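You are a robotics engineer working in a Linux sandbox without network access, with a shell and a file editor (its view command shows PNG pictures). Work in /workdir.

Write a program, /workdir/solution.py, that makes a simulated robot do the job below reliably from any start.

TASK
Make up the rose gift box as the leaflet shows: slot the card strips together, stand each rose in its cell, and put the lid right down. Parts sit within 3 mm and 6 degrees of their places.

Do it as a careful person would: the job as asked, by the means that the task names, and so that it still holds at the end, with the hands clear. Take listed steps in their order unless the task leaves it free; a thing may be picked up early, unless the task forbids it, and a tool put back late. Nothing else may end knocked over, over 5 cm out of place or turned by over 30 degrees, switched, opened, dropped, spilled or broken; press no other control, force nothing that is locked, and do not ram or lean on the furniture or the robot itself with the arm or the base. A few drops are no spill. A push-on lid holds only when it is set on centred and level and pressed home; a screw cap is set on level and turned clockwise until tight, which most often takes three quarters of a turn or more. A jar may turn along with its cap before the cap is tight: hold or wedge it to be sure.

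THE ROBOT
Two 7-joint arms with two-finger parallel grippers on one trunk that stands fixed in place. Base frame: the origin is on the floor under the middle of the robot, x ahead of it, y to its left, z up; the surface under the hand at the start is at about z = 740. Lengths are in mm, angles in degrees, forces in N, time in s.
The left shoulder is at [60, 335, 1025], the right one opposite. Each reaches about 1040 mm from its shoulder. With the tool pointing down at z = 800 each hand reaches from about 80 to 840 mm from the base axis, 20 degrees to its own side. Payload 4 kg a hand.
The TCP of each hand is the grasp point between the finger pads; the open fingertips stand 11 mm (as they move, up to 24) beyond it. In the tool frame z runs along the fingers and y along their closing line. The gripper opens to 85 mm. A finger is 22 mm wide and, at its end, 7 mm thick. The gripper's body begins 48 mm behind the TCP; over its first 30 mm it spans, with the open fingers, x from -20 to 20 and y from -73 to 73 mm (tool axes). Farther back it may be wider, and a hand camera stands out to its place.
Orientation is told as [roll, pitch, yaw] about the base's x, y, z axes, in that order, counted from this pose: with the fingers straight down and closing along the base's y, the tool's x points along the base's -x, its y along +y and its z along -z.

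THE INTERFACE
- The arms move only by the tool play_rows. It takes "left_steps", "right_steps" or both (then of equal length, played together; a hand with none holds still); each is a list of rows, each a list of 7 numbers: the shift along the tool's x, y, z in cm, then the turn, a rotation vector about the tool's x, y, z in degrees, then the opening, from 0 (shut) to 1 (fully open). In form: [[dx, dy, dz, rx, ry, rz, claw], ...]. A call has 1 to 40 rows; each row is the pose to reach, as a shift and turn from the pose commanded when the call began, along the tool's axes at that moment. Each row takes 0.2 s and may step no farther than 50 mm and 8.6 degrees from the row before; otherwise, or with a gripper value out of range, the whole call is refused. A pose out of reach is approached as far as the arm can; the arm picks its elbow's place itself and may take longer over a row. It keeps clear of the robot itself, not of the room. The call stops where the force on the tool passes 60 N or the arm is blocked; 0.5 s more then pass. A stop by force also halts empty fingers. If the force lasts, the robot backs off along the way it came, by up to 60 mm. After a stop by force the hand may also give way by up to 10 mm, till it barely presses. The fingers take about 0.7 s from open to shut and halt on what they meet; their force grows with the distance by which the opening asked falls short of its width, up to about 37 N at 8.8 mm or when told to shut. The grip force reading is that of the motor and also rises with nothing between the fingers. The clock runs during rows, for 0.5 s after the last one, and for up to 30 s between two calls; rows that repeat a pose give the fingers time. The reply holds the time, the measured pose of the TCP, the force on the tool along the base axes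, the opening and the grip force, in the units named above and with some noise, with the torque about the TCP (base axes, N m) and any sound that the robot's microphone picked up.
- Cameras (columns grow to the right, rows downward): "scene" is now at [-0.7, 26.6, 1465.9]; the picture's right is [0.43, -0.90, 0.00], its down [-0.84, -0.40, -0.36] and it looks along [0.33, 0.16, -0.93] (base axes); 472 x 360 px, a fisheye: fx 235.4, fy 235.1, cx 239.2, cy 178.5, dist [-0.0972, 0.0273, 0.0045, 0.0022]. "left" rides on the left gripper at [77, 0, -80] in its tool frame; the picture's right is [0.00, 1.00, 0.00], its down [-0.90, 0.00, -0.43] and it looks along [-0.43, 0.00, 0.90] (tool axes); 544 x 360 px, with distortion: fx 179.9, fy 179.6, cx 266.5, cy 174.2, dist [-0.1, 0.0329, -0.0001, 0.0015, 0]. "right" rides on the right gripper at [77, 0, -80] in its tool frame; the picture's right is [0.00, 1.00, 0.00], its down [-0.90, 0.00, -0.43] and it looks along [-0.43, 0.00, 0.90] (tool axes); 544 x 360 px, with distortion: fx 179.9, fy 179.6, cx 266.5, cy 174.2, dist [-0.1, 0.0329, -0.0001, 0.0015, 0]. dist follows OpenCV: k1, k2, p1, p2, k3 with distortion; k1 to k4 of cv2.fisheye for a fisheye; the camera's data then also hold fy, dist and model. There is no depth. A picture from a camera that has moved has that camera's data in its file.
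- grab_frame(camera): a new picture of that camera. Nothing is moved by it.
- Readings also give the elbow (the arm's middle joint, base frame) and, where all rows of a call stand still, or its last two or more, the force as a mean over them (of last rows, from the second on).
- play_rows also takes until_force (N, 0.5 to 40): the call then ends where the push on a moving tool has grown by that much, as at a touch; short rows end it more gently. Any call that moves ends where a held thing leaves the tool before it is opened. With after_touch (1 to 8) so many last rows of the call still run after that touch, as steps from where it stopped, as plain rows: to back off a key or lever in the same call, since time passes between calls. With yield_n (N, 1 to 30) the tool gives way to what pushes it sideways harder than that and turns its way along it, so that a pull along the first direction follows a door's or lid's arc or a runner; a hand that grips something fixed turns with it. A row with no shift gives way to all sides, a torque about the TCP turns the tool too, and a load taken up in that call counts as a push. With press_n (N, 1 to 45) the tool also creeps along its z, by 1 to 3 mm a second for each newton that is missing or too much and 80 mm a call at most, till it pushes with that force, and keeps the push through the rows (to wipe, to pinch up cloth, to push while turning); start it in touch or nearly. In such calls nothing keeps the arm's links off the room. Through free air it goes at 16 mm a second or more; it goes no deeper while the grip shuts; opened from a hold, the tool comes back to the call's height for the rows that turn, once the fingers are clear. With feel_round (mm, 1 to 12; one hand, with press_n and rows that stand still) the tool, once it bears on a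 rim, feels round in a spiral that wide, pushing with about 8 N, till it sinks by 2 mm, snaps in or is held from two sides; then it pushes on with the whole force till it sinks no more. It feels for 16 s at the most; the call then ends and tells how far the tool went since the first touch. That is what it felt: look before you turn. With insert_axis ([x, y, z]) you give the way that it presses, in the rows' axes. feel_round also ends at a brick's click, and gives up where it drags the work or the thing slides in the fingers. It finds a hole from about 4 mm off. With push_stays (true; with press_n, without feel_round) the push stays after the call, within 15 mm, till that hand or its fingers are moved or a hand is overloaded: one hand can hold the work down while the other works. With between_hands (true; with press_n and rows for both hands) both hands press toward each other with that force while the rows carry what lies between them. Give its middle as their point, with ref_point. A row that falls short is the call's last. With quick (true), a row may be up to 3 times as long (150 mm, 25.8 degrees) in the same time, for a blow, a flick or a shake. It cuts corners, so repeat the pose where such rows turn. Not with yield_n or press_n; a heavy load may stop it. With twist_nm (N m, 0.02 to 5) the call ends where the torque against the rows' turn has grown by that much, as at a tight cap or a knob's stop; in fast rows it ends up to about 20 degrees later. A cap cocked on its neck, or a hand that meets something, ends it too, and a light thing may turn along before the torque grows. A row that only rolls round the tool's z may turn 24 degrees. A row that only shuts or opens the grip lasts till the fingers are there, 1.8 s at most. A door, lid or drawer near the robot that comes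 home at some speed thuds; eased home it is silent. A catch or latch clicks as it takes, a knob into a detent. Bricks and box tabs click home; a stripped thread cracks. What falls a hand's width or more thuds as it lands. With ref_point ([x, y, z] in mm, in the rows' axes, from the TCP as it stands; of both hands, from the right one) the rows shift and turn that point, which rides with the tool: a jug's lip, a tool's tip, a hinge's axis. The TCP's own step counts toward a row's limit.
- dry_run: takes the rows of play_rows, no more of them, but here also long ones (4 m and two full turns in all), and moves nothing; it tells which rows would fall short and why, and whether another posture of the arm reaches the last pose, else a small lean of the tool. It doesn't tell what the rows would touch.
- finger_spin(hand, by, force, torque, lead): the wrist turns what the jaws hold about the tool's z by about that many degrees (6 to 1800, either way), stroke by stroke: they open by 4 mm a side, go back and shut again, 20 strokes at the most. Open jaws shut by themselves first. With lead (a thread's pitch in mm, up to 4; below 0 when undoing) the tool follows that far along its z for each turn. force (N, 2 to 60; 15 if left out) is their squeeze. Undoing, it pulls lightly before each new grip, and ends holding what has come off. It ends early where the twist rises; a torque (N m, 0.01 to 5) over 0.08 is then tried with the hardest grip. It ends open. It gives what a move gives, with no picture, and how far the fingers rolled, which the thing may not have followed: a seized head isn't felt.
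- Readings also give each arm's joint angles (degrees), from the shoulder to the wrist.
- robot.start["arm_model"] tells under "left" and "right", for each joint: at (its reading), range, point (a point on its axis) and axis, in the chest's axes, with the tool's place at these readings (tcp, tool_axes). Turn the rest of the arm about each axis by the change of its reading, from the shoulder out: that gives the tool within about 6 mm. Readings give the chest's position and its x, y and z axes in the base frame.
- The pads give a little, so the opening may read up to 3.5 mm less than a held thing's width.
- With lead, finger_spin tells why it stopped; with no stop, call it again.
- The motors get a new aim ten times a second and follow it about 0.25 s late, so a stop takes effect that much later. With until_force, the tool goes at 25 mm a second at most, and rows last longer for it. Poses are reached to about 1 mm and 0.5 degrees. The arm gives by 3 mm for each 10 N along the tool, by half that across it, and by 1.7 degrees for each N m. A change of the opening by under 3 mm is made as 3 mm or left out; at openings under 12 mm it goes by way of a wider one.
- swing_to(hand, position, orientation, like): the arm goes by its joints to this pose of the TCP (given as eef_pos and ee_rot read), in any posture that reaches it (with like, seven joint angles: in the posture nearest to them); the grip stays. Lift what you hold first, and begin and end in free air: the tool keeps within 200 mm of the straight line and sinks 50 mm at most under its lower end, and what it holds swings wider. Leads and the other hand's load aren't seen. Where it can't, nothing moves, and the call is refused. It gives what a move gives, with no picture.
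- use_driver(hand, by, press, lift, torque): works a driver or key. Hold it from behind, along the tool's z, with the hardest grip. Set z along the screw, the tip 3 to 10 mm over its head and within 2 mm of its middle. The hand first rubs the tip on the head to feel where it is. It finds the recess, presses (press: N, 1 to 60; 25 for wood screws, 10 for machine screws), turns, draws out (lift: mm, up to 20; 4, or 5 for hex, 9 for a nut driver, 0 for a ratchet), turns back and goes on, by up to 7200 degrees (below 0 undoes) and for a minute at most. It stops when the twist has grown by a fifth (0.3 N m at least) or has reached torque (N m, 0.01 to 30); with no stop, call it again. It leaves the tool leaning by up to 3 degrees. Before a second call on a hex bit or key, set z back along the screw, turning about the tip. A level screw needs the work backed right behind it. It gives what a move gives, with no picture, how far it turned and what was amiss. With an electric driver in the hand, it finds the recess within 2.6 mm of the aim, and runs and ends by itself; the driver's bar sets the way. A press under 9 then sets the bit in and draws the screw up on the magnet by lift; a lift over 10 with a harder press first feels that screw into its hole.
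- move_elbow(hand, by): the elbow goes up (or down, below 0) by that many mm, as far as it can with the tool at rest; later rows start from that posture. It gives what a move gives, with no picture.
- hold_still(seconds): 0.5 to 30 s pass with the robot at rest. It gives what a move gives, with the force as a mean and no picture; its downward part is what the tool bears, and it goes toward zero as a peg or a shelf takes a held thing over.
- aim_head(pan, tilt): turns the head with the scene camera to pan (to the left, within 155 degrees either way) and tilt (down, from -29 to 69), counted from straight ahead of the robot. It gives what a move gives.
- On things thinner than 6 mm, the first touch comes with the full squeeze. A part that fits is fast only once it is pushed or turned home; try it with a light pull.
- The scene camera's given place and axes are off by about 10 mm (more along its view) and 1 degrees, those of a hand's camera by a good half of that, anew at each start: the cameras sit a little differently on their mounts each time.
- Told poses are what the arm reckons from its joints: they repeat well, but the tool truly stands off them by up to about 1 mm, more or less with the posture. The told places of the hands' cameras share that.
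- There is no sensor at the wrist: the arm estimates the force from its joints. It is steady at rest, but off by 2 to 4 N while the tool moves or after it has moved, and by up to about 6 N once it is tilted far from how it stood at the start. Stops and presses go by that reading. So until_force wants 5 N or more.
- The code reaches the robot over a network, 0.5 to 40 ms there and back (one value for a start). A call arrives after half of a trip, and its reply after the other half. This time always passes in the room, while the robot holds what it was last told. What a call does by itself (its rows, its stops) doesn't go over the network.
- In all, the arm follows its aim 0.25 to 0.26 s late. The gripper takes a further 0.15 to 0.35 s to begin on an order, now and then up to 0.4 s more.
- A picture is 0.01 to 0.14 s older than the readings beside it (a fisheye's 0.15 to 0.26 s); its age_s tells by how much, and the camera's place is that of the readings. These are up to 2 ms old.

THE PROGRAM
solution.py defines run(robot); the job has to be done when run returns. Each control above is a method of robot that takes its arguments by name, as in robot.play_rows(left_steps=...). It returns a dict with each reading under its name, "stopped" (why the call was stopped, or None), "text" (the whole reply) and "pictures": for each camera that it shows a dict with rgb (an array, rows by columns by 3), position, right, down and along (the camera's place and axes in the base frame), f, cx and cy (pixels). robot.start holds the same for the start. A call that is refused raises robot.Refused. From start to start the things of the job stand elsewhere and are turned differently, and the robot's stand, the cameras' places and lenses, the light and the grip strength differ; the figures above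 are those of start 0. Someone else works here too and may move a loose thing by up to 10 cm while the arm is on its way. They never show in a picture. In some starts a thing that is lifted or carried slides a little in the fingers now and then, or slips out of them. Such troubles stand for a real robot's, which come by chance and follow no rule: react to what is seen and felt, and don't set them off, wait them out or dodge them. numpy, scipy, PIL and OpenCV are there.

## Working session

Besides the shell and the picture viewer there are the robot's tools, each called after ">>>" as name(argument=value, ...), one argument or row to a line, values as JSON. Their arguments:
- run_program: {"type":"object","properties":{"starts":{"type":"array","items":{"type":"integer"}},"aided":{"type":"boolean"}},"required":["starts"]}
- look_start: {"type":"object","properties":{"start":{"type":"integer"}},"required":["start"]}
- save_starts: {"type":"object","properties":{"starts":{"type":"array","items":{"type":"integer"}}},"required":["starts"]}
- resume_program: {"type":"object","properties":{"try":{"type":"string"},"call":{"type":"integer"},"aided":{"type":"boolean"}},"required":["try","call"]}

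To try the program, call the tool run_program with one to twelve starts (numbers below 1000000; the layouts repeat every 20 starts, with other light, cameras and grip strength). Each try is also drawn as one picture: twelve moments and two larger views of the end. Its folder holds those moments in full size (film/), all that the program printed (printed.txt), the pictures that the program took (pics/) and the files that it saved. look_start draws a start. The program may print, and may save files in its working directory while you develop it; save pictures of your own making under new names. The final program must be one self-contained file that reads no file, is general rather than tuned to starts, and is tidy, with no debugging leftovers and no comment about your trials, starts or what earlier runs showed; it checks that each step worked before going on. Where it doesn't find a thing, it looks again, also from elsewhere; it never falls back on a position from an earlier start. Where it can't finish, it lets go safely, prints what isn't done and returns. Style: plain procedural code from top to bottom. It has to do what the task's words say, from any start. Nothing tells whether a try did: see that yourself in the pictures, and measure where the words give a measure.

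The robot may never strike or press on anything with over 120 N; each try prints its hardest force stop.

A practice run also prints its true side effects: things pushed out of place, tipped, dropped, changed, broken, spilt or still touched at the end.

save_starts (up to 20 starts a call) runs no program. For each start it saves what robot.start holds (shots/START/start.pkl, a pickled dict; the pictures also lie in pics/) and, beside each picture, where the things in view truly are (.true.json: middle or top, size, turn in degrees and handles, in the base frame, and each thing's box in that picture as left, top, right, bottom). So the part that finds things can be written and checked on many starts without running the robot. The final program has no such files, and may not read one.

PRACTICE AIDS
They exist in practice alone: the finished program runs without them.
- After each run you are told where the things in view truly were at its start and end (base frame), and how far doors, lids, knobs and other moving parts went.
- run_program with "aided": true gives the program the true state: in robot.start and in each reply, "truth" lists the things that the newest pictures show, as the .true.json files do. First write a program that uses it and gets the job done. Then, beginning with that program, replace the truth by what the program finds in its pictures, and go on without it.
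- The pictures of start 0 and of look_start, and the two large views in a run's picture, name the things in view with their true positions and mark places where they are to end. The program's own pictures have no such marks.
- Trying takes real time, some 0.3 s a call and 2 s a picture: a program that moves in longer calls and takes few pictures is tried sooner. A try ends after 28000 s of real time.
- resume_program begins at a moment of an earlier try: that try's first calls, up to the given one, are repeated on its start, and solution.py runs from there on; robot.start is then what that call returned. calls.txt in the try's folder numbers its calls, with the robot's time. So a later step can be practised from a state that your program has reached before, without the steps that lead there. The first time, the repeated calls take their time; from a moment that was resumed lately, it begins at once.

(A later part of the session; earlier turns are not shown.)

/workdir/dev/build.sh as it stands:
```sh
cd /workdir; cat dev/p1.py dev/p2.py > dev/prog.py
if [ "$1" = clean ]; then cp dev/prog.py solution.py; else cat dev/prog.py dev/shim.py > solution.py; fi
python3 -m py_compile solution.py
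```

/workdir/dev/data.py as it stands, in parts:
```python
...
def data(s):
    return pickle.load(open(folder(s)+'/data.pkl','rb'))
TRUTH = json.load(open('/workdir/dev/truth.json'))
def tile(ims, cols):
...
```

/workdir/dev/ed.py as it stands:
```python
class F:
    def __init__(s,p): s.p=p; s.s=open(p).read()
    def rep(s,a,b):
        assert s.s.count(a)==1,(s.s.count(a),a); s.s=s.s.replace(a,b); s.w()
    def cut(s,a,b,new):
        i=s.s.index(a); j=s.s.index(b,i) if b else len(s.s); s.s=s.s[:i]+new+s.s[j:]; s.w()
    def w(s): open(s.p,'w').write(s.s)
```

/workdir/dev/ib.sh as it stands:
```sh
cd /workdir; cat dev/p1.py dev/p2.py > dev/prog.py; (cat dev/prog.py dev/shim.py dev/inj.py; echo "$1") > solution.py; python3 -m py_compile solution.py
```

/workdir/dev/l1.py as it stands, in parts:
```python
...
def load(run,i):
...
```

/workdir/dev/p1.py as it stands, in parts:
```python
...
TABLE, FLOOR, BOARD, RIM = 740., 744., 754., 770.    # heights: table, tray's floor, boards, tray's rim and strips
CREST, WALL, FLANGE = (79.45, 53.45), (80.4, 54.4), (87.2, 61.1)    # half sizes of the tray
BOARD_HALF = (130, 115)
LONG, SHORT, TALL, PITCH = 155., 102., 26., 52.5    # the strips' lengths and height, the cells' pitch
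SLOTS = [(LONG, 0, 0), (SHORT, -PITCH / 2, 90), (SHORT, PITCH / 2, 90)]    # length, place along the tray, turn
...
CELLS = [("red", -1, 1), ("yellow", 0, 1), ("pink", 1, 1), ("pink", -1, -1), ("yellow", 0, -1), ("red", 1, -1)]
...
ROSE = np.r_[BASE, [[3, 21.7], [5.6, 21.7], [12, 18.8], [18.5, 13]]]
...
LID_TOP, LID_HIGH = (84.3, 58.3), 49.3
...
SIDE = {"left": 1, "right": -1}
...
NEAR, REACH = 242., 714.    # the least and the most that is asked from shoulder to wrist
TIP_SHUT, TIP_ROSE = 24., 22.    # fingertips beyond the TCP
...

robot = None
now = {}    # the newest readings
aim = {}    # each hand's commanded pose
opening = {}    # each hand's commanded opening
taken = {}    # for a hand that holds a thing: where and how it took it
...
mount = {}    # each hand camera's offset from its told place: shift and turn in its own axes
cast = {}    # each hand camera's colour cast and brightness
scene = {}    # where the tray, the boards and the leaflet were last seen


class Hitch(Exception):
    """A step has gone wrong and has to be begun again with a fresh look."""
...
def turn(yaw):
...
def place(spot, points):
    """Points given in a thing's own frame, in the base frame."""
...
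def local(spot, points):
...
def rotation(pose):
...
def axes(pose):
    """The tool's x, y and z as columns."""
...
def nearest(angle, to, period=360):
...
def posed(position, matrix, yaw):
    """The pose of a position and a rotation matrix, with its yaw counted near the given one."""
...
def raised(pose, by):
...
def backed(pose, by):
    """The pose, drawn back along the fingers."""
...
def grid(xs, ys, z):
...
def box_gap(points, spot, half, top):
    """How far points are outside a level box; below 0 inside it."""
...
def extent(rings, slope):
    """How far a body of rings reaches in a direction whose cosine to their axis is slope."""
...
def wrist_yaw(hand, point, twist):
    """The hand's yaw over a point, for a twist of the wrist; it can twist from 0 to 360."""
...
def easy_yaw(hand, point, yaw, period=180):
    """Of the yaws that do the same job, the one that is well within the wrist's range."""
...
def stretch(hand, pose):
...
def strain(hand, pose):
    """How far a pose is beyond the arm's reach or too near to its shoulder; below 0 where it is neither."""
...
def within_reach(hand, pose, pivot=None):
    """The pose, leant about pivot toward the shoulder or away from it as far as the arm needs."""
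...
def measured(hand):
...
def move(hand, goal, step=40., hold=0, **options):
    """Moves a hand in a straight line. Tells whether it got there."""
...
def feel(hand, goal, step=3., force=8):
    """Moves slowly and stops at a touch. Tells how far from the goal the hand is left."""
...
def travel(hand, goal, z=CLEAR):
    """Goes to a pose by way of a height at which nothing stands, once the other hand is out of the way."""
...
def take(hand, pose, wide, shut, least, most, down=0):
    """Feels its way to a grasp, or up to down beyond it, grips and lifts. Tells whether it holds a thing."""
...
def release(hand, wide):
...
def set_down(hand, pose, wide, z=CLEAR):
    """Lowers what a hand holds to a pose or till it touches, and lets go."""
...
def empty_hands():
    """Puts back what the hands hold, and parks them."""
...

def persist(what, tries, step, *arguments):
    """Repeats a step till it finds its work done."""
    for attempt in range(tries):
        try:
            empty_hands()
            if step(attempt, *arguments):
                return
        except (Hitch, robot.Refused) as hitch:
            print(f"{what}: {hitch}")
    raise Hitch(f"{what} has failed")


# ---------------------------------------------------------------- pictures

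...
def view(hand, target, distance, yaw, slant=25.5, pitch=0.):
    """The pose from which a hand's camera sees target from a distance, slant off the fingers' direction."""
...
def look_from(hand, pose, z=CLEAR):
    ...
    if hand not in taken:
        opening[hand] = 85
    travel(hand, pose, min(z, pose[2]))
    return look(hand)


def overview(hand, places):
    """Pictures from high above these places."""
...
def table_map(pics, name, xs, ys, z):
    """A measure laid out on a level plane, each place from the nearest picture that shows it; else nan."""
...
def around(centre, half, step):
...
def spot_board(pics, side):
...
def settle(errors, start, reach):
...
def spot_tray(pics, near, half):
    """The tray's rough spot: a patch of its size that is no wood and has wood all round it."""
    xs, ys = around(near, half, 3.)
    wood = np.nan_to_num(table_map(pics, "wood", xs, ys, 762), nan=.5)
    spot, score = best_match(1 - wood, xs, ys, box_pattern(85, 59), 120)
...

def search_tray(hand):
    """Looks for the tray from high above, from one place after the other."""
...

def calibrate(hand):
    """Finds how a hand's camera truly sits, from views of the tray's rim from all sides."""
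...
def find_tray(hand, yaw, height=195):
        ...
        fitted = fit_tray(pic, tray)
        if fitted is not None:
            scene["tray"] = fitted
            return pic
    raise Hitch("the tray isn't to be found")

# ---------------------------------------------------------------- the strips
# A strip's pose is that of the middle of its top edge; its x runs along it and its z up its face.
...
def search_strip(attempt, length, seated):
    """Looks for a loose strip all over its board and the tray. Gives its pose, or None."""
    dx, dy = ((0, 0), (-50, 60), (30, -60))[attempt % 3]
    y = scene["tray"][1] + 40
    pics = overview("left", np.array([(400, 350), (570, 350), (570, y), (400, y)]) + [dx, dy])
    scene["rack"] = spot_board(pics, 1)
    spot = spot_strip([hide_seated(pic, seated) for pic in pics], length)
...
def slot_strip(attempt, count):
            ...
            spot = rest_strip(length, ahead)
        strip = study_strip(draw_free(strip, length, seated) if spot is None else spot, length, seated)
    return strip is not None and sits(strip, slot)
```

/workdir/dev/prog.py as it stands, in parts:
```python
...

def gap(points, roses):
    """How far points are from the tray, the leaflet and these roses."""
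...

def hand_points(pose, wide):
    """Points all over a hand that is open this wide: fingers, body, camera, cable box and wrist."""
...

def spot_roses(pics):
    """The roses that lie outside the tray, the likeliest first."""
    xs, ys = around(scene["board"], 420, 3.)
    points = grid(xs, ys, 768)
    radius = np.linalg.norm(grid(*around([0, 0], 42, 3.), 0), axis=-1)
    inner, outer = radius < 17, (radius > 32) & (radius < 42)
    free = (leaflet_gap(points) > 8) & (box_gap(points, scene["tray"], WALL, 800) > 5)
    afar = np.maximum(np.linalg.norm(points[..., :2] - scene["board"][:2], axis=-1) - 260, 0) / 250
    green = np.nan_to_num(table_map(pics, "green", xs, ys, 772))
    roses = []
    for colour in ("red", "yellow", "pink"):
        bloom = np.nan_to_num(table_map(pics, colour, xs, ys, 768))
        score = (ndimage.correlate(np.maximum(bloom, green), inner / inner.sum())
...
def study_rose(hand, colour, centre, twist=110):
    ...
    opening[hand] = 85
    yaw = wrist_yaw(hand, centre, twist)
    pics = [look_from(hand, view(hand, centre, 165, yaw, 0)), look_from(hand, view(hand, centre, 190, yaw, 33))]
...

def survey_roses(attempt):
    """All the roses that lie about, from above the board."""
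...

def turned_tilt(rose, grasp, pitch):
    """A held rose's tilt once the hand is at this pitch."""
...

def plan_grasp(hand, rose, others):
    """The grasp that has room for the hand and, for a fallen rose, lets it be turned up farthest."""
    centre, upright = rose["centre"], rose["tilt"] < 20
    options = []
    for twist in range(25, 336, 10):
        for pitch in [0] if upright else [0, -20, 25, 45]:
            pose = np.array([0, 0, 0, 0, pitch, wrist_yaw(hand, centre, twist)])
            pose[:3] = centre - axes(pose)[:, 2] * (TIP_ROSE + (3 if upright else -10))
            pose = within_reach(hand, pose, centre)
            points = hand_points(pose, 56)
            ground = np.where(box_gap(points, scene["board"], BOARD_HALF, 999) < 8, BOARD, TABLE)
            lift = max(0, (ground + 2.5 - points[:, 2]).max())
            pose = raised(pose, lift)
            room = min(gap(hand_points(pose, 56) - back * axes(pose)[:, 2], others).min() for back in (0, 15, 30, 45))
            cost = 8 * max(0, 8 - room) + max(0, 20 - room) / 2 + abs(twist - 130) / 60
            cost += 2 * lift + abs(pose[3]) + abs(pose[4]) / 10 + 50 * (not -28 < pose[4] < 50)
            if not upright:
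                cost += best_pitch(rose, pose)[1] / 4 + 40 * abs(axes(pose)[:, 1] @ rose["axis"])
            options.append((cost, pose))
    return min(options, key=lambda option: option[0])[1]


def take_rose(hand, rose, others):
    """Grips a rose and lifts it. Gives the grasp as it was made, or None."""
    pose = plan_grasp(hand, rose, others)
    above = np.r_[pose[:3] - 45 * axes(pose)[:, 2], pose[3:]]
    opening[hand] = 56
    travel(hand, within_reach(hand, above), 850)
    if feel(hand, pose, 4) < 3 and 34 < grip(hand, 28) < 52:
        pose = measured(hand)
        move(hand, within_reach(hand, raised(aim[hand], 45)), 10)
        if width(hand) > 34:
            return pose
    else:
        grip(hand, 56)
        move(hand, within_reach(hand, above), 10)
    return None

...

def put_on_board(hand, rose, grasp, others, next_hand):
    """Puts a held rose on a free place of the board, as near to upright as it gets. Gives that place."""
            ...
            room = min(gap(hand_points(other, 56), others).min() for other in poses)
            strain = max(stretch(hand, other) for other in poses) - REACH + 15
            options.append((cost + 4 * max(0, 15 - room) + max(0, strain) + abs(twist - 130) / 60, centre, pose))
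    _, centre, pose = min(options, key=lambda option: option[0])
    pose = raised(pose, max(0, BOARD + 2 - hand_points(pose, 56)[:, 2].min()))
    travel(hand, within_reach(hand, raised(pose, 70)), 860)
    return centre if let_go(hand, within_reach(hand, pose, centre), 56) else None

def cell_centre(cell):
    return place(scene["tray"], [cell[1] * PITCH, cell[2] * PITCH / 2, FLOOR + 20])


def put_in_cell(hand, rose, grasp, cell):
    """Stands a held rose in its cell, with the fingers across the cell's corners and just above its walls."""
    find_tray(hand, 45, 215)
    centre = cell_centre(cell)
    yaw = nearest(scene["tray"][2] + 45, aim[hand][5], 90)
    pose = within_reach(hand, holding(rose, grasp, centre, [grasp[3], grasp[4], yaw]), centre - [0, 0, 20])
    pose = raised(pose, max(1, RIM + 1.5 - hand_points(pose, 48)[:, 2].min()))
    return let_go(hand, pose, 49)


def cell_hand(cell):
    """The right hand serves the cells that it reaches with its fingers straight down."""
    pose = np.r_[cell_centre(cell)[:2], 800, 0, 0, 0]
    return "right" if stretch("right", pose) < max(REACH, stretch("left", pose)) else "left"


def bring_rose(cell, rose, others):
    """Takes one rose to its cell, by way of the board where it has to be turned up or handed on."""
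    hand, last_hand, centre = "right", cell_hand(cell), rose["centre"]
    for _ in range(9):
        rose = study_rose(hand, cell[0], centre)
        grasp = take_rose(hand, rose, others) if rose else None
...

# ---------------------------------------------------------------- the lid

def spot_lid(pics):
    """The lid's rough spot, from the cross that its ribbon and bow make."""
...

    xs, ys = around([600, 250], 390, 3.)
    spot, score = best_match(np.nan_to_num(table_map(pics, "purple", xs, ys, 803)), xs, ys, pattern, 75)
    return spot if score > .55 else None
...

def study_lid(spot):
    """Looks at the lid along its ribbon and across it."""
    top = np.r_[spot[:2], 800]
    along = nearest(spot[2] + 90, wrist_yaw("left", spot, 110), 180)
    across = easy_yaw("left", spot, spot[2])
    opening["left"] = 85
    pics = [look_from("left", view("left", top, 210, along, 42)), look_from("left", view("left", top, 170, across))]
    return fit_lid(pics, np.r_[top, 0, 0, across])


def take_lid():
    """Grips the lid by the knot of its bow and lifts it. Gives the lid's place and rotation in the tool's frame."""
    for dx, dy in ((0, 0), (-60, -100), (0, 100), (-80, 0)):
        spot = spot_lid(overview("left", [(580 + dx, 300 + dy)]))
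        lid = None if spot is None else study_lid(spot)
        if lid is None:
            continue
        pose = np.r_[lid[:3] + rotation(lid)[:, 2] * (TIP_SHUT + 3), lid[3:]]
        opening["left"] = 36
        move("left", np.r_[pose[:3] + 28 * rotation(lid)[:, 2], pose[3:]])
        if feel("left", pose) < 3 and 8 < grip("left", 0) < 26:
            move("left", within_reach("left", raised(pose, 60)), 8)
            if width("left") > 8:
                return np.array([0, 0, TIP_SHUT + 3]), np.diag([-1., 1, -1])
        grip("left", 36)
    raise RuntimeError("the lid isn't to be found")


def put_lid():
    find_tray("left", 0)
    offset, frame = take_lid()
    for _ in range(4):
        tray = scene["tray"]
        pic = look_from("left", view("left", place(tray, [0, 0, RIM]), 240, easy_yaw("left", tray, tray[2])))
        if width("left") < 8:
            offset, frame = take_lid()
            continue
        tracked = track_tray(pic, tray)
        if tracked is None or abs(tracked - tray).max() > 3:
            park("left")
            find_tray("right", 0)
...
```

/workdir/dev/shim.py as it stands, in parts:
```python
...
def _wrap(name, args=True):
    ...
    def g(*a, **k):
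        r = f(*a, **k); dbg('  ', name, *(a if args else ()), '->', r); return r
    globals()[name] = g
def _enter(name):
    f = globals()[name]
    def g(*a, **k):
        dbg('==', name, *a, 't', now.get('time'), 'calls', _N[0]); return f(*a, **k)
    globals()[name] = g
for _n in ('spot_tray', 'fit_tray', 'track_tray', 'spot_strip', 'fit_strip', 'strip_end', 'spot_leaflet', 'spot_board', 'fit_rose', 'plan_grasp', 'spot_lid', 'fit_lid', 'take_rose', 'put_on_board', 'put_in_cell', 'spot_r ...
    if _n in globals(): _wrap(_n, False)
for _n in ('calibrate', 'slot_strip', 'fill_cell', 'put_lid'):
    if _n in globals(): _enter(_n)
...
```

```bash
cd /workdir && python3 - <<'E'
import sys; sys.path.insert(0,'/workdir/dev')
from ed import F
f=F('dev/p1.py')
f.cut('def persist(','# ---------------------------------------------------------------- pictures','''def persist(what, tries, step, *arguments):
    """Repeats a step till it sees its work done. Tells whether it came to that."""
    for attempt in range(tries):
        try:
            empty_hands()
            if step(attempt, *arguments):
                return True
        except (Hitch, robot.Refused) as hitch:
            print(f"Trouble with {what}: {hitch}")
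    return False


''')
f.cut('def search_tray(','def calibrate(','''def search_tray(hand, attempt):
    """The tray's rough spot from high above; or None."""
    near = scene.get("tray", [560, 20, 0])
    dx, dy = SHIFTS[attempt % 3]
    places = [(near[0] - 40 + dx, near[1] + dy + aside * SIDE[hand]) for aside in (90, -40)]
    return spot_tray(overview(hand, places), near, 330)


''')
f.cut('def calibrate(','# ---------------------------------------------------------------- the strips','''def calibrate(attempt, hand):
    """Finds how a hand's camera truly sits, from views of the tray's rim from all sides. Tells whether it did."""
    tray = search_tray(hand, attempt)
    if tray is None:
        return False
    pics, marks = [], []
    for twist, aside, pitch in ((35, 0, 0), (100, 0, 0), (180, 90, 0), (180, -90, 0), (180, 0, 25), (270, 0, 0)):
        yaw = wrist_yaw(hand, tray, twist)
        pic = look_from(hand, view(hand, place([*tray[:2], yaw], [0, aside, RIM]), 195, yaw, pitch=pitch))
        spot = spot_tray([pic], tray, 150)
        if spot is not None:
            pics.append(pic)
            marks.append(tray_marks(pic, spot, 7))
    if len(pics) < 5:
        return False

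    def errors(x):
        return np.concatenate([misfit(pic, found, place(x[6:], found[:, :3]), x[:6])
                               for pic, found in zip(pics, marks)] + [x[:6] / [25, 25, 40, 3, 3, 3]])

    x = settle(errors, np.r_[mount[hand], tray], 7).x
    for reach in (4, 2.5, 2):
        marks = [tray_marks(pic, x[6:], reach, x[:6]) for pic in pics]
        x = settle(errors, x, reach).x
    if any((abs(misfit(pic, found, place(x[6:], found[:, :3]), x[:6])) < .8).sum() <= 50
           for pic, found in zip(pics, marks)):
        return False
    mount[hand], scene["tray"] = x[:6], x[6:]
    return True


def find_tray(hand, yaw, height=195, slant=25.5):
    """Measures the tray afresh with the hand at a yaw counted from the tray's own. Gives the picture."""
    for attempt in range(4):
        tray = search_tray(hand, attempt - 1) if attempt else scene["tray"]
        if tray is None:
            continue
        pose = view(hand, place(tray, [0, 0, RIM]), height, easy_yaw(hand, tray, tray[2] + yaw), slant)
        pic = look_from(hand, pose)
        fitted = fit_tray(pic, tray)
        if fitted is not None:
            scene["tray"] = fitted
            if np.linalg.norm(fitted[:2] - tray[:2]) < 15:
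                return pic
    raise Hitch("the tray isn't to be found")


''')
f.rep('''        tray = search_tray(hand, attempt - 1) if attempt else scene["tray"]
        if tray is None:
            continue
''','''        tray = search_tray(hand, attempt - 1) if lost else scene["tray"]
        if tray is None:
            continue
''')
f.rep('''    for attempt in range(4):
        tray = search_tray(hand, attempt - 1) if lost''','''    lost = False
    for attempt in range(4):
        tray = search_tray(hand, attempt - 1) if lost''')
f.rep('''        if fitted is not None:
            scene["tray"] = fitted
            if np''','''        lost = fitted is None
        if not lost:
            scene["tray"] = fitted
            if np''')
f.rep('''
robot = None
''','''SHIFTS = [(0, 0), (-60, 70), (30, -70)]    # of the places from which a search is made again

robot = None
''')
f.rep('''    dx, dy = ((0, 0), (-50, 60), (30, -60))[attempt % 3]
    y = scene["tray"][1] + 40
    pics = overview("left", np.array([(400, 350), (570, 350), (570, y), (400, y)]) + [dx, dy])
''','''    y = scene["tray"][1] + 40
    pics = overview("left", np.array([(400, 350), (570, 350), (570, y), (400, y)]) + SHIFTS[attempt % 3])
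''')
f.rep('''        strip = study_strip(draw_free(strip, length, seated) if spot is None else spot, length, seated)
''','''        strip = study_strip(draw_free(strip, length, seated) if spot is None else spot, length, seated)
''')
f.rep('''scene = {}    # where the tray, the boards and the leaflet were last seen
''','''scene = {}    # where the tray, the boards and the leaflet were last seen, and where the lid was first taken
placings = []    # the cell of each rose that has been let go in the tray
''')
g=F('dev/p2.py')
g.cut('def gap(points','def hand_points','''def gap(points, roses, tray=True):
    """How far points are from the leaflet, these roses and, if it counts, the tray."""
    return np.min([leaflet_gap(points)] + [box_gap(points, scene["tray"], FLANGE, RIM + 5)] * tray
                  + [np.linalg.norm(points - rose["centre"], axis=-1) - 23 for rose in roses], 0)


def in_tray(rose):
    return box_gap(rose["centre"], scene["tray"], WALL, 999) < 0


''')
g.cut('def spot_roses(','    roses = []','''def spot_roses(pics):
    """The roses that show on or near their board and the tray, the likeliest first."""
    board, tray = scene["board"][:2], scene["tray"][:2]
    xs, ys = np.arange(200, 1000, 3.), np.arange(board[1] - 420, tray[1] + 300, 3.)
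    points = grid(xs, ys, 768)
    radius = np.linalg.norm(grid(*around([0, 0], 42, 3.), 0), axis=-1)
    inner, outer = radius < 17, (radius > 32) & (radius < 42)
    free = leaflet_gap(points) > 8
    afar = np.min([np.linalg.norm(points[..., :2] - centre, axis=-1) for centre in (board, tray)], 0)
    afar = np.maximum(afar - 260, 0) / 250
    green = np.nan_to_num(table_map(pics, "green", xs, ys, 772))
''')
g.rep('''    opening[hand] = 85
    yaw = wrist_yaw(hand, centre, twist)''','''    yaw = wrist_yaw(hand, centre, twist)''')
g.cut('def survey_roses(','def turned_tilt','''def cell_centre(cell):
    return place(scene["tray"], [cell[1] * PITCH, cell[2] * PITCH / 2, FLOOR + 20])


def rose_in_cell(pic, cell):
    """The rose that a picture from above shows standing upright in a cell with that cell's colour; or None."""
    centre = cell_centre(cell)
    seen = rose_outline(pic, cell[0], centre)
    if seen is None or len(seen["outline"]) < 20 or seen["green"] > 20:
        return None
    normals = seen["outline"]
    margins = normals @ (centre - seen["origin"]) + extent(ROSE, normals[:, 2])
    fit = least_squares(lambda x: margins + normals[:, :2] @ x[:2] + x[2], np.zeros(3), loss="soft_l1", f_scale=.5)
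    if abs(fit.x[:2]).max() > 7 or abs(fit.x[2]) > 1.8 or np.median(abs(fit.fun)) > .8:
        return None
    return {"colour": cell[0], "centre": centre + [*fit.x[:2], 0], "axis": np.array([0, 0, 1]), "tilt": 0}


def hand_for(point):
    """The right hand serves all that it reaches with its fingers straight down."""
    pose = np.r_[point[:2], 800, 0, 0, 0]
    return "right" if stretch("right", pose) < max(REACH, stretch("left", pose)) else "left"


''')
g.cut('def plan_grasp(','def put_on_board','''def plan_grasp(hand, rose, others):
    """The grasp that has room for the hand and, for a fallen rose, lets it be turned up farthest."""
    centre, upright, inside = rose["centre"], rose["tilt"] < 20, bool(in_tray(rose))
    options = []
    for twist in range(25, 336, 5 if upright else 10):
        for pitch in [0] if upright else [0, -20, 25, 45]:
            pose = np.array([0, 0, 0, 0, pitch, wrist_yaw(hand, centre, twist)])
            pose[:3] = centre - axes(pose)[:, 2] * (TIP_ROSE + (3 if upright else -10))
            pose = within_reach(hand, pose, centre)
            points = hand_points(pose, 56)
            ground = np.where(box_gap(points, scene["board"], BOARD_HALF, 999) < 8, BOARD, TABLE)
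            lift = max(0, ((RIM - 1.5 if inside else ground) + 2.5 - points[:, 2]).max())
            pose = raised(pose, lift)
            room = min(gap(hand_points(backed(pose, back), 56), others, not inside).min() for back in (0, 15, 30, 45))
            cost = 8 * max(0, 8 - room) + max(0, 20 - room) / 2 + abs(twist - 130) / 60
            cost += 2 * lift + abs(pose[3]) + abs(pose[4]) / 10 + 50 * (not -28 < pose[4] < 50)
            if not upright:
                cost += best_pitch(rose, pose)[1] / 4 + 40 * abs(axes(pose)[:, 1] @ rose["axis"])
            options.append((cost, pose))
    return min(options, key=lambda option: option[0])[1]


def take_rose(hand, rose, others):
    """Grips a rose and lifts it. Gives the grasp as it was made."""
    if not take(hand, plan_grasp(hand, rose, others), 56, 14, 34 if rose["tilt"] < 100 else 21, 52):
        raise Hitch("the fingers didn't get hold of it")
    return taken[hand]["pose"]


def holding(rose, grasp, centre, angles):
    """The pose with these angles that has a held rose's middle at centre."""
    pose = np.r_[0, 0, 0, angles]
    pose[:3] = centre - axes(pose) @ ((rose["centre"] - grasp[:3]) @ axes(grasp) * [1, 0, 1])
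    return pose


''')
g.rep('''            strain = max(stretch(hand, other) for other in poses) - REACH + 15
            options.append((cost + 4 * max(0, 15 - room) + max(0, strain) + abs(twist - 130) / 60, centre, pose))''','''            effort = max(0, max(strain(hand, other) for other in poses) + 15)
            options.append((cost + 4 * max(0, 15 - room) + effort + abs(twist - 130) / 60, centre, pose))''')
g.cut('''    travel(hand, within_reach(hand, raised(pose, 70)), 860)''','# ---------------------------------------------------------------- the lid','''    set_down(hand, pose, 56, 860)
    return centre


def put_in_cell(hand, rose, grasp, cell):
    """Stands a held rose in its cell, with the fingers across the cell's corners and just above its walls."""
    find_tray(hand, 45, 215)
    centre = cell_centre(cell)
    yaw = nearest(scene["tray"][2] + 45, aim[hand][5], 90)
    pose = within_reach(hand, holding(rose, grasp, centre, [grasp[3], grasp[4], yaw]), centre - [0, 0, 20])
    set_down(hand, raised(pose, max(1, RIM + 1.5 - hand_points(pose, 48)[:, 2].min())), 49, 830)
    placings.append(cell)


def bring_rose(cell, centre, others):
    """Takes a rose to its cell, by way of the board where it has to be turned up or handed on."""
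    hand, last_hand = hand_for(centre), hand_for(cell_centre(cell))
    for _ in range(9):
        rose = study_rose(hand, cell[0], centre)
        if rose is None:
            raise Hitch("it doesn't show from close by")
        grasp = take_rose(hand, rose, others)
        if hand == last_hand and rose["tilt"] < 20 and abs(grasp[3:5]).max() < 6 and not in_tray(rose):
            return put_in_cell(hand, rose, grasp, cell)
        next_hand = last_hand if best_pitch(rose, grasp)[1] < 20 else "right"
        centre = put_on_board(hand, rose, grasp, others, next_hand)
        if in_tray(rose):
            return
        hand = next_hand


def fill_cell(attempt, count):
    """Takes one step toward having a rose in each cell up to this one. Tells whether that is seen to be so."""
    pic = find_tray(hand_for(scene["tray"]), 90, 175, 5)
    done, good = [], []
    for cell in CELLS:
        rose = rose_in_cell(pic, cell)
        if rose is None:
            continue
        if np.linalg.norm(rose["centre"] - cell_centre(cell)) > (2 if placings.count(cell) < 3 else 2.8):
            hand = hand_for(cell_centre(cell))
            others = [other for other in spot_roses([pic]) if np.linalg.norm(other["centre"] - rose["centre"]) > 20]
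            put_in_cell(hand, rose, take_rose(hand, rose, others), cell)
            return False
        done.append(cell)
        good.append(rose)

    def loose(roses):
        return [rose for rose in roses if all(np.linalg.norm(rose["centre"] - other["centre"]) > 20 for other in good)]

    empty = [cell for cell in CELLS[:count + 1] if cell not in done]
    if not empty and not any(in_tray(rose) for rose in loose(spot_roses([pic]))):
        return True
    x, y = scene["board"][:2] + SHIFTS[attempt // 2 % 3]
    places = [(x, y - 130), (x, y + 130)] + [scene["tray"][:2] + [-40, aside] for aside in (-60, 100) if attempt]
    roses = loose(spot_roses([pic] + overview("right", places)))
    wanted = [rose for rose in roses if in_tray(rose)] or [rose for rose in roses if rose["colour"] == empty[0][0]]
    if not wanted:
        raise Hitch("it isn't to be seen")
    wanted.sort(key=lambda rose: rose["green"] / 1000 - rose["score"])
    rose = wanted[attempt // 3 % len(wanted)]
    cell = next(cell for cell in empty + CELLS if cell[0] == rose["colour"])
    bring_rose(cell, rose["centre"], good + [other for other in roses if other is not rose])
    return False


def survey_table(attempt):
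    """Finds the roses' board and the leaflet. Tells whether they showed."""
    pics = overview("right", np.array([(520, -380), (520, -180), (520, 20)]) + SHIFTS[attempt % 3])
    scene["board"], scene["leaflet"] = spot_board(pics, -1), spot_leaflet(pics)
    return len(spot_roses(pics)) >= 3


''')
g.rep('''def spot_lid(pics):''','''def spot_lid(pics, near, half, z):''')
g.rep('''    xs, ys = around([600, 250], 390, 3.)
    spot, score = best_match(np.nan_to_num(table_map(pics, "purple", xs, ys, 803))''','''    xs, ys = around(near, half, 3.)
    spot, score = best_match(np.nan_to_num(table_map(pics, "purple", xs, ys, z + 3))''')
g.cut('def study_lid(',None,'''def study_lid(spot):
    """Looks at the lid along its ribbon and across it. Gives its pose, or None."""
    top = np.r_[spot[:2], 800]
    along = nearest(spot[2] + 90, wrist_yaw("left", spot, 110), 180)
    across = easy_yaw("left", spot, spot[2])
    pics = [look_from("left", view("left", top, 215, along, 42)), look_from("left", view("left", top, 185, across))]
    for z in (798, 812, 826):
        spot = spot_lid(pics[1:], top, 120, z)
        lid = None if spot is None else fit_lid(pics, np.r_[spot[:2], z, 0, 0, nearest(spot[2], across, 180)])
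        if lid is not None:
            return lid
    return None


def find_lid(attempt):
    """Looks for the lid from high above and then from close by. Gives its pose."""
    places = np.array([(580, 330), (580, scene["tray"][1] + 60)]) + SHIFTS[attempt % 3]
    spot = spot_lid(overview("left", places), [600, 220], 420, 800)
    lid = None if spot is None else study_lid(spot)
    if lid is None:
        raise Hitch("it isn't to be seen")
    return lid


def take_lid(lid):
    """Grips the lid by the knot of its bow and lifts it."""
    if not take("left", backed(lid, TIP_SHUT + 3), 36, 0, 8, 26):
        raise Hitch("the fingers didn't get hold of it")
    scene.setdefault("lid", taken["left"]["pose"])


def lower_lid(lid):
    """Carries the lid, taken at this pose, over the tray and lowers it as far as it goes."""
    tray, grasp = scene["tray"], taken["left"]["pose"]
    offset, frame = (lid[:3] - grasp[:3]) @ axes(grasp), axes(grasp).T @ rotation(lid)
    pic = look_from("left", view("left", place(tray, [0, 0, RIM]), 240, easy_yaw("left", tray, tray[2])))
    tracked = track_tray(pic, tray)
    if tracked is None or abs(tracked - tray).max() > 3:
        find_tray("right", 0)
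        tray = scene["tray"]
        pic = look_from("left", view("left", place(tray, [0, 0, RIM]), 240, easy_yaw("left", tray, tray[2])))
    held = pic["pose"]
    lid = fit_lid([pic], posed(held[:3] + axes(held) @ offset, axes(held) @ frame, held[5]))
    if lid is not None:
        offset, frame = (lid[:3] - held[:3]) @ axes(held), axes(held).T @ rotation(lid)
    yaw = nearest(tray[2], held[5], 180)
    tool = turn(yaw) @ frame.T
    pose = posed(place(tray, [0, 0, FLOOR + LID_HIGH]) - tool @ offset, tool * [-1, 1, -1], yaw)
    move("left", raised(pose, 60))
    move("left", raised(pose, 45), 5, hold=1)
    if feel("left", raised(pose, -3), 2) > 12:
        raise Hitch("it doesn't go down")
    release("left", 36)


def lid_is_down(lid, within):
    x, y, z = local(scene["tray"], lid[:3])
    square = max(abs(nearest(lid[5] - scene["tray"][2], 0, 180)), abs(lid[3]), abs(lid[4])) < 4
    return square and np.hypot(x, y) < within and abs(z - FLOOR - LID_HIGH) < 4


def close_box(attempt):
    """Puts the lid on; after a mishap it clears the tray and sees to the roses first. Tells whether it is down."""
    within = 2.2 if attempt < 3 else 3
    if "lid" in scene:
        lid = find_lid(attempt)
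        if lid_is_down(lid, within):
            return True
        if np.linalg.norm(lid[:2] - scene["tray"][:2]) < 175:
            take_lid(lid)
            set_down("left", scene["lid"], 36, 910)
        if not persist("the roses", 8, fill_cell, len(CELLS) - 1):
            return False
    find_tray("left", 0)
    lid = find_lid(attempt)
    take_lid(lid)
    lower_lid(lid)
    lid = study_lid(scene["tray"])
    return lid is not None and lid_is_down(lid, within)


# ---------------------------------------------------------------- the job

def run(the_robot):
    global robot
    robot = the_robot
    now.update(robot.start)
    for hand in SIDE:
        aim[hand], mount[hand], opening[hand] = np.zeros(6), np.zeros(6), 85.
        aim[hand] = measured(hand)
    steps = [("finding the tray for the left hand", 4, calibrate, "left")]
    steps += [(f"card strip {count + 1}", 6, slot_strip, count) for count in range(len(SLOTS))]
    steps += [("finding the tray for the right hand", 4, calibrate, "right"), ("finding the roses", 3, survey_table)]
    steps += [(f"rose {count + 1} ({cell[0]})", 12, fill_cell, count) for count, cell in enumerate(CELLS)]
    steps += [("the lid", 6, close_box)]
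    while steps and persist(*steps[0]):
        steps.pop(0)
    if not persist("clearing the hands", 3, lambda attempt: True):
        steps.append(("clearing the hands",))
    print("Not done: " + ", ".join(step[0] for step in steps) if steps else "The gift box is made up.")
''')
h=F('dev/shim.py')
h.rep("'rose_offset'):","'rose_in_cell', 'lid_is_down'):")
h.rep("'fill_cell', 'put_lid')","'fill_cell', 'close_box')")
h.rep("r = f(*a, **k); dbg('  ', name, *(a if args else ()), '->', r); return r","""r = f(*a, **k)
        if name == 'rose_in_cell':
            if r: dbg('   cell', a[1][0][0], a[1][1:], local(scene['tray'], r['centre'])[:2] - local(scene['tray'], cell_centre(a[1]))[:2])
        elif name == 'spot_roses': dbg('   spot_roses', ' '.join('%s%d,%d(%.1f)' % (x['colour'][0], *x['centre'][:2], x['score']) for x in r))
        elif name == 'fit_rose': dbg('   fit_rose', r and [r['centre'], r['tilt']])
        else: dbg('  ', name, *(a if args else ()), '->', r)
        return r""")
E
cat dev/p1.py dev/p2.py > dev/prog.py; python3 -m pyflakes dev/prog.py 2>/dev/null; awk 'length>120' dev/prog.py
cat > /tmp/c.py <<'E'
import sys; sys.path.insert(0,'dev')
from l1 import *
np.set_printoptions(suppress=True,precision=1)
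ls=P.least_squares
def ls2(*a,**k):
    r=ls(*a,**k); global R; R=r; return r
P.least_squares=ls2
for run in ('013_start1','013_start5','013_start6','013_start7'):
    D=pickle.load(open(f'runs/{run}/data.pkl','rb')); i=[i for i,p in enumerate(D) if sum(t['name']=='rolled rose' for t in p['truth'] or [])>=6 and p['width']>80 and p['pose'][2]<870][-1]
    for i in range(len(D)-8,len(D)-5):
      p=load(run,i)
      if p['width']<80: continue
      tr=fit_tray(p,p['scene']['tray']); P.scene['tray']=p['scene']['tray'] if tr is None else tr; out=[]
      for c in CELLS:
        R=None; r=rose_in_cell(p,c); t=min([t for t in p['truth'] if t['name']=='rolled rose'],key=lambda t:np.linalg.norm(t['centre']-cell_centre(c)))
        out.append('-' if R is None else '%s%s b%.1f m%.1f'%('' if r else 'X',(cell_centre(c)[:2]+R.x[:2]-t['centre'][:2]),R.x[2],np.median(abs(R.fun))))
      print(run[4:],i,' '.join(out))
E
python3 /tmp/c.py
```

```text
start1 76 - [-1.4 -0.3] b0.8 m0.4 X[-1.  1.] b2.2 m0.4 - [-1.6 -1.1] b1.2 m0.4 [ 0.  -0.1] b0.8 m0.4
start1 77 [-1.6  0.5] b0.6 m0.3 X[ 16.9 -13. ] b12.3 m3.8 - [-0.5 -0.5] b1.6 m0.4 X[-13.1   8.9] b13.0 m2.4 [-0.7  1.1] b0.8 m0.4
start5 80 - - - [-0.2 -0.1] b0.8 m0.6 [-1.4  0.7] b1.1 m0.4 [-0.1 -0.2] b0.5 m0.3
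start5 81 [ 0.2 -0.5] b0.8 m0.5 X[-0.8 -1. ] b2.3 m0.4 X[4.3 1.1] b4.2 m1.7 X[-1.7 -0.5] b0.5 m1.7 [-2.  -0.3] b1.3 m0.6 [-0.1 -0.3] b1.1 m0.3
start6 72 [-1.4 -1.8] b0.7 m0.5 [-1.5 -1.7] b1.3 m0.4 - [-1.5 -2. ] b1.7 m0.7 [-1.9 -1.8] b1.8 m0.5 [-0.5 -0.1] b0.7 m0.2
start6 73 - - [-0.3 -0.2] b1.4 m0.3 - - X[-0.7 -1.3] b2.0 m0.7
start7 70 - - X[0.9 0.3] b2.6 m0.4 - - [-0.9 -0.4] b0.8 m0.4
start7 71 [-0.7  0.1] b1.1 m0.4 X[-0.2 -0.6] b2.1 m0.5 X[ 4.1 -1.5] b4.4 m1.6 [-1.5  0.8] b1.5 m0.6 [-0.2 -0.4] b1.7 m0.5 [-0.9 -0.1] b1.2 m0.6
```

```bash
cd /workdir && sed -i 's/abs(fit.x\[2\]) > 1.8 or/abs(fit.x[2] - .8) > 2 or/' dev/p2.py && sh dev/build.sh
```

```text
(no output)
```

>>> run_program(
  starts=[0,3,4,8,10],
  aided=true,
)

```text
start 0: the program ran to its end; ended at 1562 s after 978 calls; force stops 0; side effects: none; picture: runs/019_start0/film.png
truly, at the start (base frame, mm): gift tray middle [587.0, 79.0, 755.0], turned 54.0 degrees; long card strip middle [529.0, 383.0, 757.0], turned -98.0 degrees; short card strip middle [489.0, 388.0, 757.0], turned -98.0 degrees; short card strip middle [450.0, 393.0, 757.0], turned -98.0 degrees; rolled rose middle [684.0, -165.0, 774.0], turned -16.0 degrees; rolled rose middle [508.0, -145.0, 774.0], turned -88.0 degrees; rolled rose middle [602.0, -189.0, 774.0], turned -179.0 degrees; rolled rose middle [499.0, -309.0, 774.0], turned 21.0 degrees; rolled rose middle [601.0, -278.0, 774.0], turned -122.0 degrees; rolled rose middle [530.0, -210.0, 774.0], turned -90.0 degrees; clear lid middle [687.0, 295.0, 786.0], turned 105.0 degrees; card strip board middle [559.0, 379.0, 747.0], turned -98.0 degrees; gift rose board middle [580.0, -210.0, 747.0], turned -90.0 degrees
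truly, at the end (base frame, mm): gift tray middle [589.0, 77.0, 755.0], turned 54.0 degrees; long card strip middle [589.0, 77.0, 757.0], turned -126.0 degrees; short card strip middle [573.0, 56.0, 757.0], turned -36.0 degrees; short card strip middle [604.0, 98.0, 757.0], turned -36.0 degrees; rolled rose middle [537.0, 50.0, 764.0], turned 18.0 degrees; rolled rose middle [508.0, -145.0, 774.0], turned -88.0 degrees; rolled rose middle [599.0, 136.0, 764.0], turned 167.0 degrees; rolled rose middle [493.0, -273.0, 774.0], turned 128.0 degrees; rolled rose middle [567.0, 92.0, 764.0], turned -81.0 degrees; rolled rose middle [530.0, -210.0, 774.0], turned -90.0 degrees; clear lid middle [688.0, 294.0, 786.0], turned 105.0 degrees; card strip board middle [560.0, 378.0, 747.0], turned -98.0 degrees; satin petal box middle [460.0, -605.0, 755.0], turned -91.0 degrees; gift rose board middle [580.0, -210.0, 747.0], turned -90.0 degrees; hair clip box middle [560.0, -605.0, 756.0], turned -90.0 degrees; shipping label middle [665.0, -650.0, 815.0], turned -90.0 degrees
Trouble with card strip 2: it has slipped out of the hand
Trouble with card strip 3: it has slipped out of the hand
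Not done: rose 4 (pink), rose 5 (yellow), rose 6 (red), the lid

start 3: the program ran to its end; ended at 1268 s after 800 calls; force stops 0; side effects: none; picture: runs/019_start3/film.png
truly, at the start (base frame, mm): gift tray middle [611.0, 81.0, 755.0], turned 120.0 degrees; long card strip middle [490.0, 382.0, 757.0], turned -69.0 degrees; short card strip middle [452.0, 368.0, 757.0], turned -69.0 degrees; short card strip middle [415.0, 354.0, 757.0], turned -69.0 degrees; rolled rose middle [703.0, -161.0, 760.0], turned 128.0 degrees; rolled rose middle [523.0, -139.0, 774.0], turned 128.0 degrees; rolled rose middle [561.0, -223.0, 774.0], turned 5.0 degrees; rolled rose middle [499.0, -426.0, 760.0], turned 105.0 degrees; rolled rose middle [685.0, -287.0, 761.0], turned 159.0 degrees; rolled rose middle [493.0, -229.0, 774.0], turned -97.0 degrees; clear lid middle [645.0, 300.0, 784.0], turned 21.0 degrees; gift rose board middle [543.0, -236.0, 747.0], turned -97.0 degrees; card strip board middle [518.0, 393.0, 747.0], turned -69.0 degrees; gift box leaflet middle [877.0, 9.0, 873.0], turned -85.0 degrees
truly, at the end (base frame, mm): gift tray middle [610.0, 81.0, 755.0], turned 119.0 degrees; long card strip middle [610.0, 80.0, 757.0], turned -61.0 degrees; short card strip middle [623.0, 57.0, 757.0], turned -150.0 degrees; short card strip middle [597.0, 103.0, 757.0], turned -151.0 degrees; rolled rose middle [703.0, -161.0, 760.0], turned 128.0 degrees; rolled rose middle [523.0, -139.0, 774.0], turned 128.0 degrees; rolled rose middle [460.0, -178.0, 775.0], turned 58.0 degrees; rolled rose middle [459.0, -264.0, 774.0], turned 147.0 degrees; rolled rose middle [633.0, 93.0, 764.0], turned -102.0 degrees; rolled rose middle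 [607.0, 138.0, 764.0], turned 30.0 degrees; clear lid middle [644.0, 300.0, 784.0], turned 21.0 degrees; card strip board middle [517.0, 393.0, 747.0], turned -69.0 degrees; gift rose board middle [543.0, -236.0, 747.0], turned -97.0 degrees; satin petal box middle [410.0, -605.0, 755.0], turned -91.0 degrees; hair clip box middle [510.0, -605.0, 756.0], turned -90.0 degrees; shipping label middle [615.0, -650.0, 815.0], turned -90.0 degrees
Trouble with rose 3 (pink): the fingers didn't get hold of it
Trouble with rose 3 (pink): it has slipped out of the hand
Not done: rose 3 (pink), rose 4 (pink), rose 5 (yellow), rose 6 (red), the lid

start 4: the program ran to its end; ended at 1523 s after 909 calls; force stops 0; side effects: none; picture: runs/019_start4/film.png
truly, at the start (base frame, mm): gift tray middle [663.0, 151.0, 755.0], turned -58.0 degrees; long card strip middle [545.0, 446.0, 757.0], turned -109.0 degrees; short card strip middle [508.0, 459.0, 757.0], turned -109.0 degrees; short card strip middle [470.0, 471.0, 757.0], turned -109.0 degrees; rolled rose middle [740.0, -76.0, 760.0], turned 70.0 degrees; rolled rose middle [602.0, 4.0, 760.0], turned 175.0 degrees; rolled rose middle [620.0, -130.0, 774.0], turned -92.0 degrees; rolled rose middle [565.0, -317.0, 760.0], turned -48.0 degrees; rolled rose middle [769.0, -177.0, 760.0], turned 61.0 degrees; rolled rose middle [520.0, -127.0, 774.0], turned -92.0 degrees; clear lid middle [715.0, 432.0, 785.0], turned -96.0 degrees; gift rose board middle [570.0, -129.0, 747.0], turned -92.0 degrees; card strip board middle [574.0, 436.0, 747.0], turned -109.0 degrees
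truly, at the end (base frame, mm): gift tray middle [663.0, 150.0, 755.0], turned -58.0 degrees; long card strip middle [663.0, 149.0, 757.0], turned -58.0 degrees; short card strip middle [677.0, 127.0, 757.0], turned -148.0 degrees; short card strip middle [649.0, 172.0, 757.0], turned -148.0 degrees; rolled rose middle [740.0, -76.0, 760.0], turned 70.0 degrees; rolled rose middle [684.0, 163.0, 764.0], turned -92.0 degrees; rolled rose middle [496.0, -156.0, 774.0], turned 62.0 degrees; rolled rose middle [573.0, -83.0, 774.0], turned 52.0 degrees; rolled rose middle [769.0, -177.0, 760.0], turned 61.0 degrees; rolled rose middle [657.0, 208.0, 764.0], turned -13.0 degrees; clear lid middle [715.0, 432.0, 785.0], turned -96.0 degrees; satin petal box middle [460.0, -555.0, 755.0], turned -91.0 degrees; card strip board middle [574.0, 436.0, 747.0], turned -109.0 degrees; hair clip box middle [560.0, -555.0, 756.0], turned -90.0 degrees; shipping label middle [665.0, -600.0, 815.0], turned -90.0 degrees; gift rose board middle [570.0, -129.0, 747.0], turned -92.0 degrees
Trouble with rose 2 (yellow): it has slipped out of the hand
Trouble with rose 2 (yellow): it has slipped out of the hand
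Trouble with rose 3 (pink): it has slipped out of the hand
Not done: rose 3 (pink), rose 4 (pink), rose 5 (yellow), rose 6 (red), the lid

start 8: the program ran to its end; ended at 1578 s after 1045 calls; force stops 0; side effects: none; picture: runs/019_start8/film.png
truly, at the start (base frame, mm): gift tray middle [555.0, 11.0, 755.0], turned -168.0 degrees; long card strip middle [438.0, 292.0, 757.0], turned -105.0 degrees; short card strip middle [400.0, 303.0, 757.0], turned -105.0 degrees; short card strip middle [361.0, 313.0, 757.0], turned -105.0 degrees; rolled rose middle [633.0, -223.0, 761.0], turned 82.0 degrees; rolled rose middle [437.0, -165.0, 774.0], turned -93.0 degrees; rolled rose middle [531.0, -224.0, 774.0], turned -106.0 degrees; rolled rose middle [398.0, -427.0, 760.0], turned -177.0 degrees; rolled rose middle [565.0, -317.0, 774.0], turned -156.0 degrees; rolled rose middle [433.0, -241.0, 774.0], turned -93.0 degrees; clear lid middle [604.0, 309.0, 788.0], turned 10.0 degrees; card strip board middle [467.0, 285.0, 747.0], turned -105.0 degrees; gift rose board middle [483.0, -244.0, 747.0], turned -93.0 degrees; gift box leaflet middle [868.0, -4.0, 873.0], turned -85.0 degrees
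truly, at the end (base frame, mm): gift tray middle [555.0, 10.0, 755.0], turned -168.0 degrees; long card strip middle [555.0, 10.0, 757.0], turned -168.0 degrees; short card strip middle [530.0, 5.0, 757.0], turned -79.0 degrees; short card strip middle [581.0, 16.0, 757.0], turned -79.0 degrees; rolled rose middle [499.0, 25.0, 764.0], turned 137.0 degrees; rolled rose middle [561.0, -15.0, 764.0], turned -101.0 degrees; rolled rose middle [509.0, -27.0, 764.0], turned 12.0 degrees; rolled rose middle [602.0, 46.0, 764.0], turned -154.0 degrees; rolled rose middle [550.0, 35.0, 764.0], turned -146.0 degrees; rolled rose middle [612.0, -5.0, 764.0], turned 172.0 degrees; clear lid middle [556.0, 10.0, 779.0], turned -168.0 degrees; card strip board middle [468.0, 284.0, 747.0], turned -105.0 degrees; gift rose board middle [483.0, -244.0, 747.0], turned -93.0 degrees; satin petal box middle [360.0, -655.0, 755.0], turned -91.0 degrees; hair clip box middle [460.0, -655.0, 756.0], turned -90.0 degrees; shipping label middle [565.0, -700.0, 815.0], turned -90.0 degrees
Trouble with rose 1 (red): it has slipped out of the hand
Trouble with rose 5 (yellow): it has slipped out of the hand
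Trouble with rose 5 (yellow): it has slipped out of the hand
Trouble with rose 6 (red): it has slipped out of the hand
Trouble with the lid: it has slipped out of the hand
Trouble with the roses: it has slipped out of the hand
The gift box is made up.

start 10: the program ran to its end; ended at 1007 s after 661 calls; force stops 0; side effects: none; picture: runs/019_start10/film.png
truly, at the start (base frame, mm): gift tray middle [593.0, 21.0, 755.0], turned 97.0 degrees; long card strip middle [553.0, 319.0, 757.0], turned -88.0 degrees; short card strip middle [513.0, 317.0, 757.0], turned -88.0 degrees; short card strip middle [473.0, 316.0, 757.0], turned -88.0 degrees; rolled rose middle [615.0, -120.0, 760.0], turned 79.0 degrees; rolled rose middle [512.0, -173.0, 774.0], turned 175.0 degrees; rolled rose middle [643.0, -259.0, 774.0], turned -91.0 degrees; rolled rose middle [553.0, -418.0, 760.0], turned -124.0 degrees; rolled rose middle [643.0, -335.0, 774.0], turned -91.0 degrees; rolled rose middle [566.0, -268.0, 774.0], turned -90.0 degrees; clear lid middle [717.0, 358.0, 786.0], turned 76.0 degrees; gift rose board middle [593.0, -258.0, 747.0], turned -91.0 degrees; card strip board middle [583.0, 320.0, 747.0], turned -88.0 degrees
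truly, at the end (base frame, mm): gift tray middle [593.0, 21.0, 755.0], turned 96.0 degrees; long card strip middle [593.0, 21.0, 757.0], turned -84.0 degrees; short card strip middle [596.0, -5.0, 757.0], turned -174.0 degrees; short card strip middle [590.0, 47.0, 757.0], turned -174.0 degrees; rolled rose middle [612.0, 76.0, 764.0], turned 148.0 degrees; rolled rose middle [512.0, -173.0, 774.0], turned 175.0 degrees; rolled rose middle [653.0, -304.0, 774.0], turned 31.0 degrees; rolled rose middle [640.0, -215.0, 774.0], turned 72.0 degrees; rolled rose middle [618.0, 24.0, 764.0], turned 1.0 degrees; rolled rose middle [566.0, -268.0, 774.0], turned -90.0 degrees; clear lid middle [717.0, 358.0, 786.0], turned 76.0 degrees; card strip board middle [583.0, 320.0, 747.0], turned -88.0 degrees; gift rose board middle [593.0, -258.0, 747.0], turned -91.0 degrees; satin petal box middle [460.0, -655.0, 755.0], turned -91.0 degrees; hair clip box middle [560.0, -655.0, 756.0], turned -90.0 degrees
Trouble with card strip 3: it has slipped out of the hand
Not done: rose 3 (pink), rose 4 (pink), rose 5 (yellow), rose 6 (red), the lid
```

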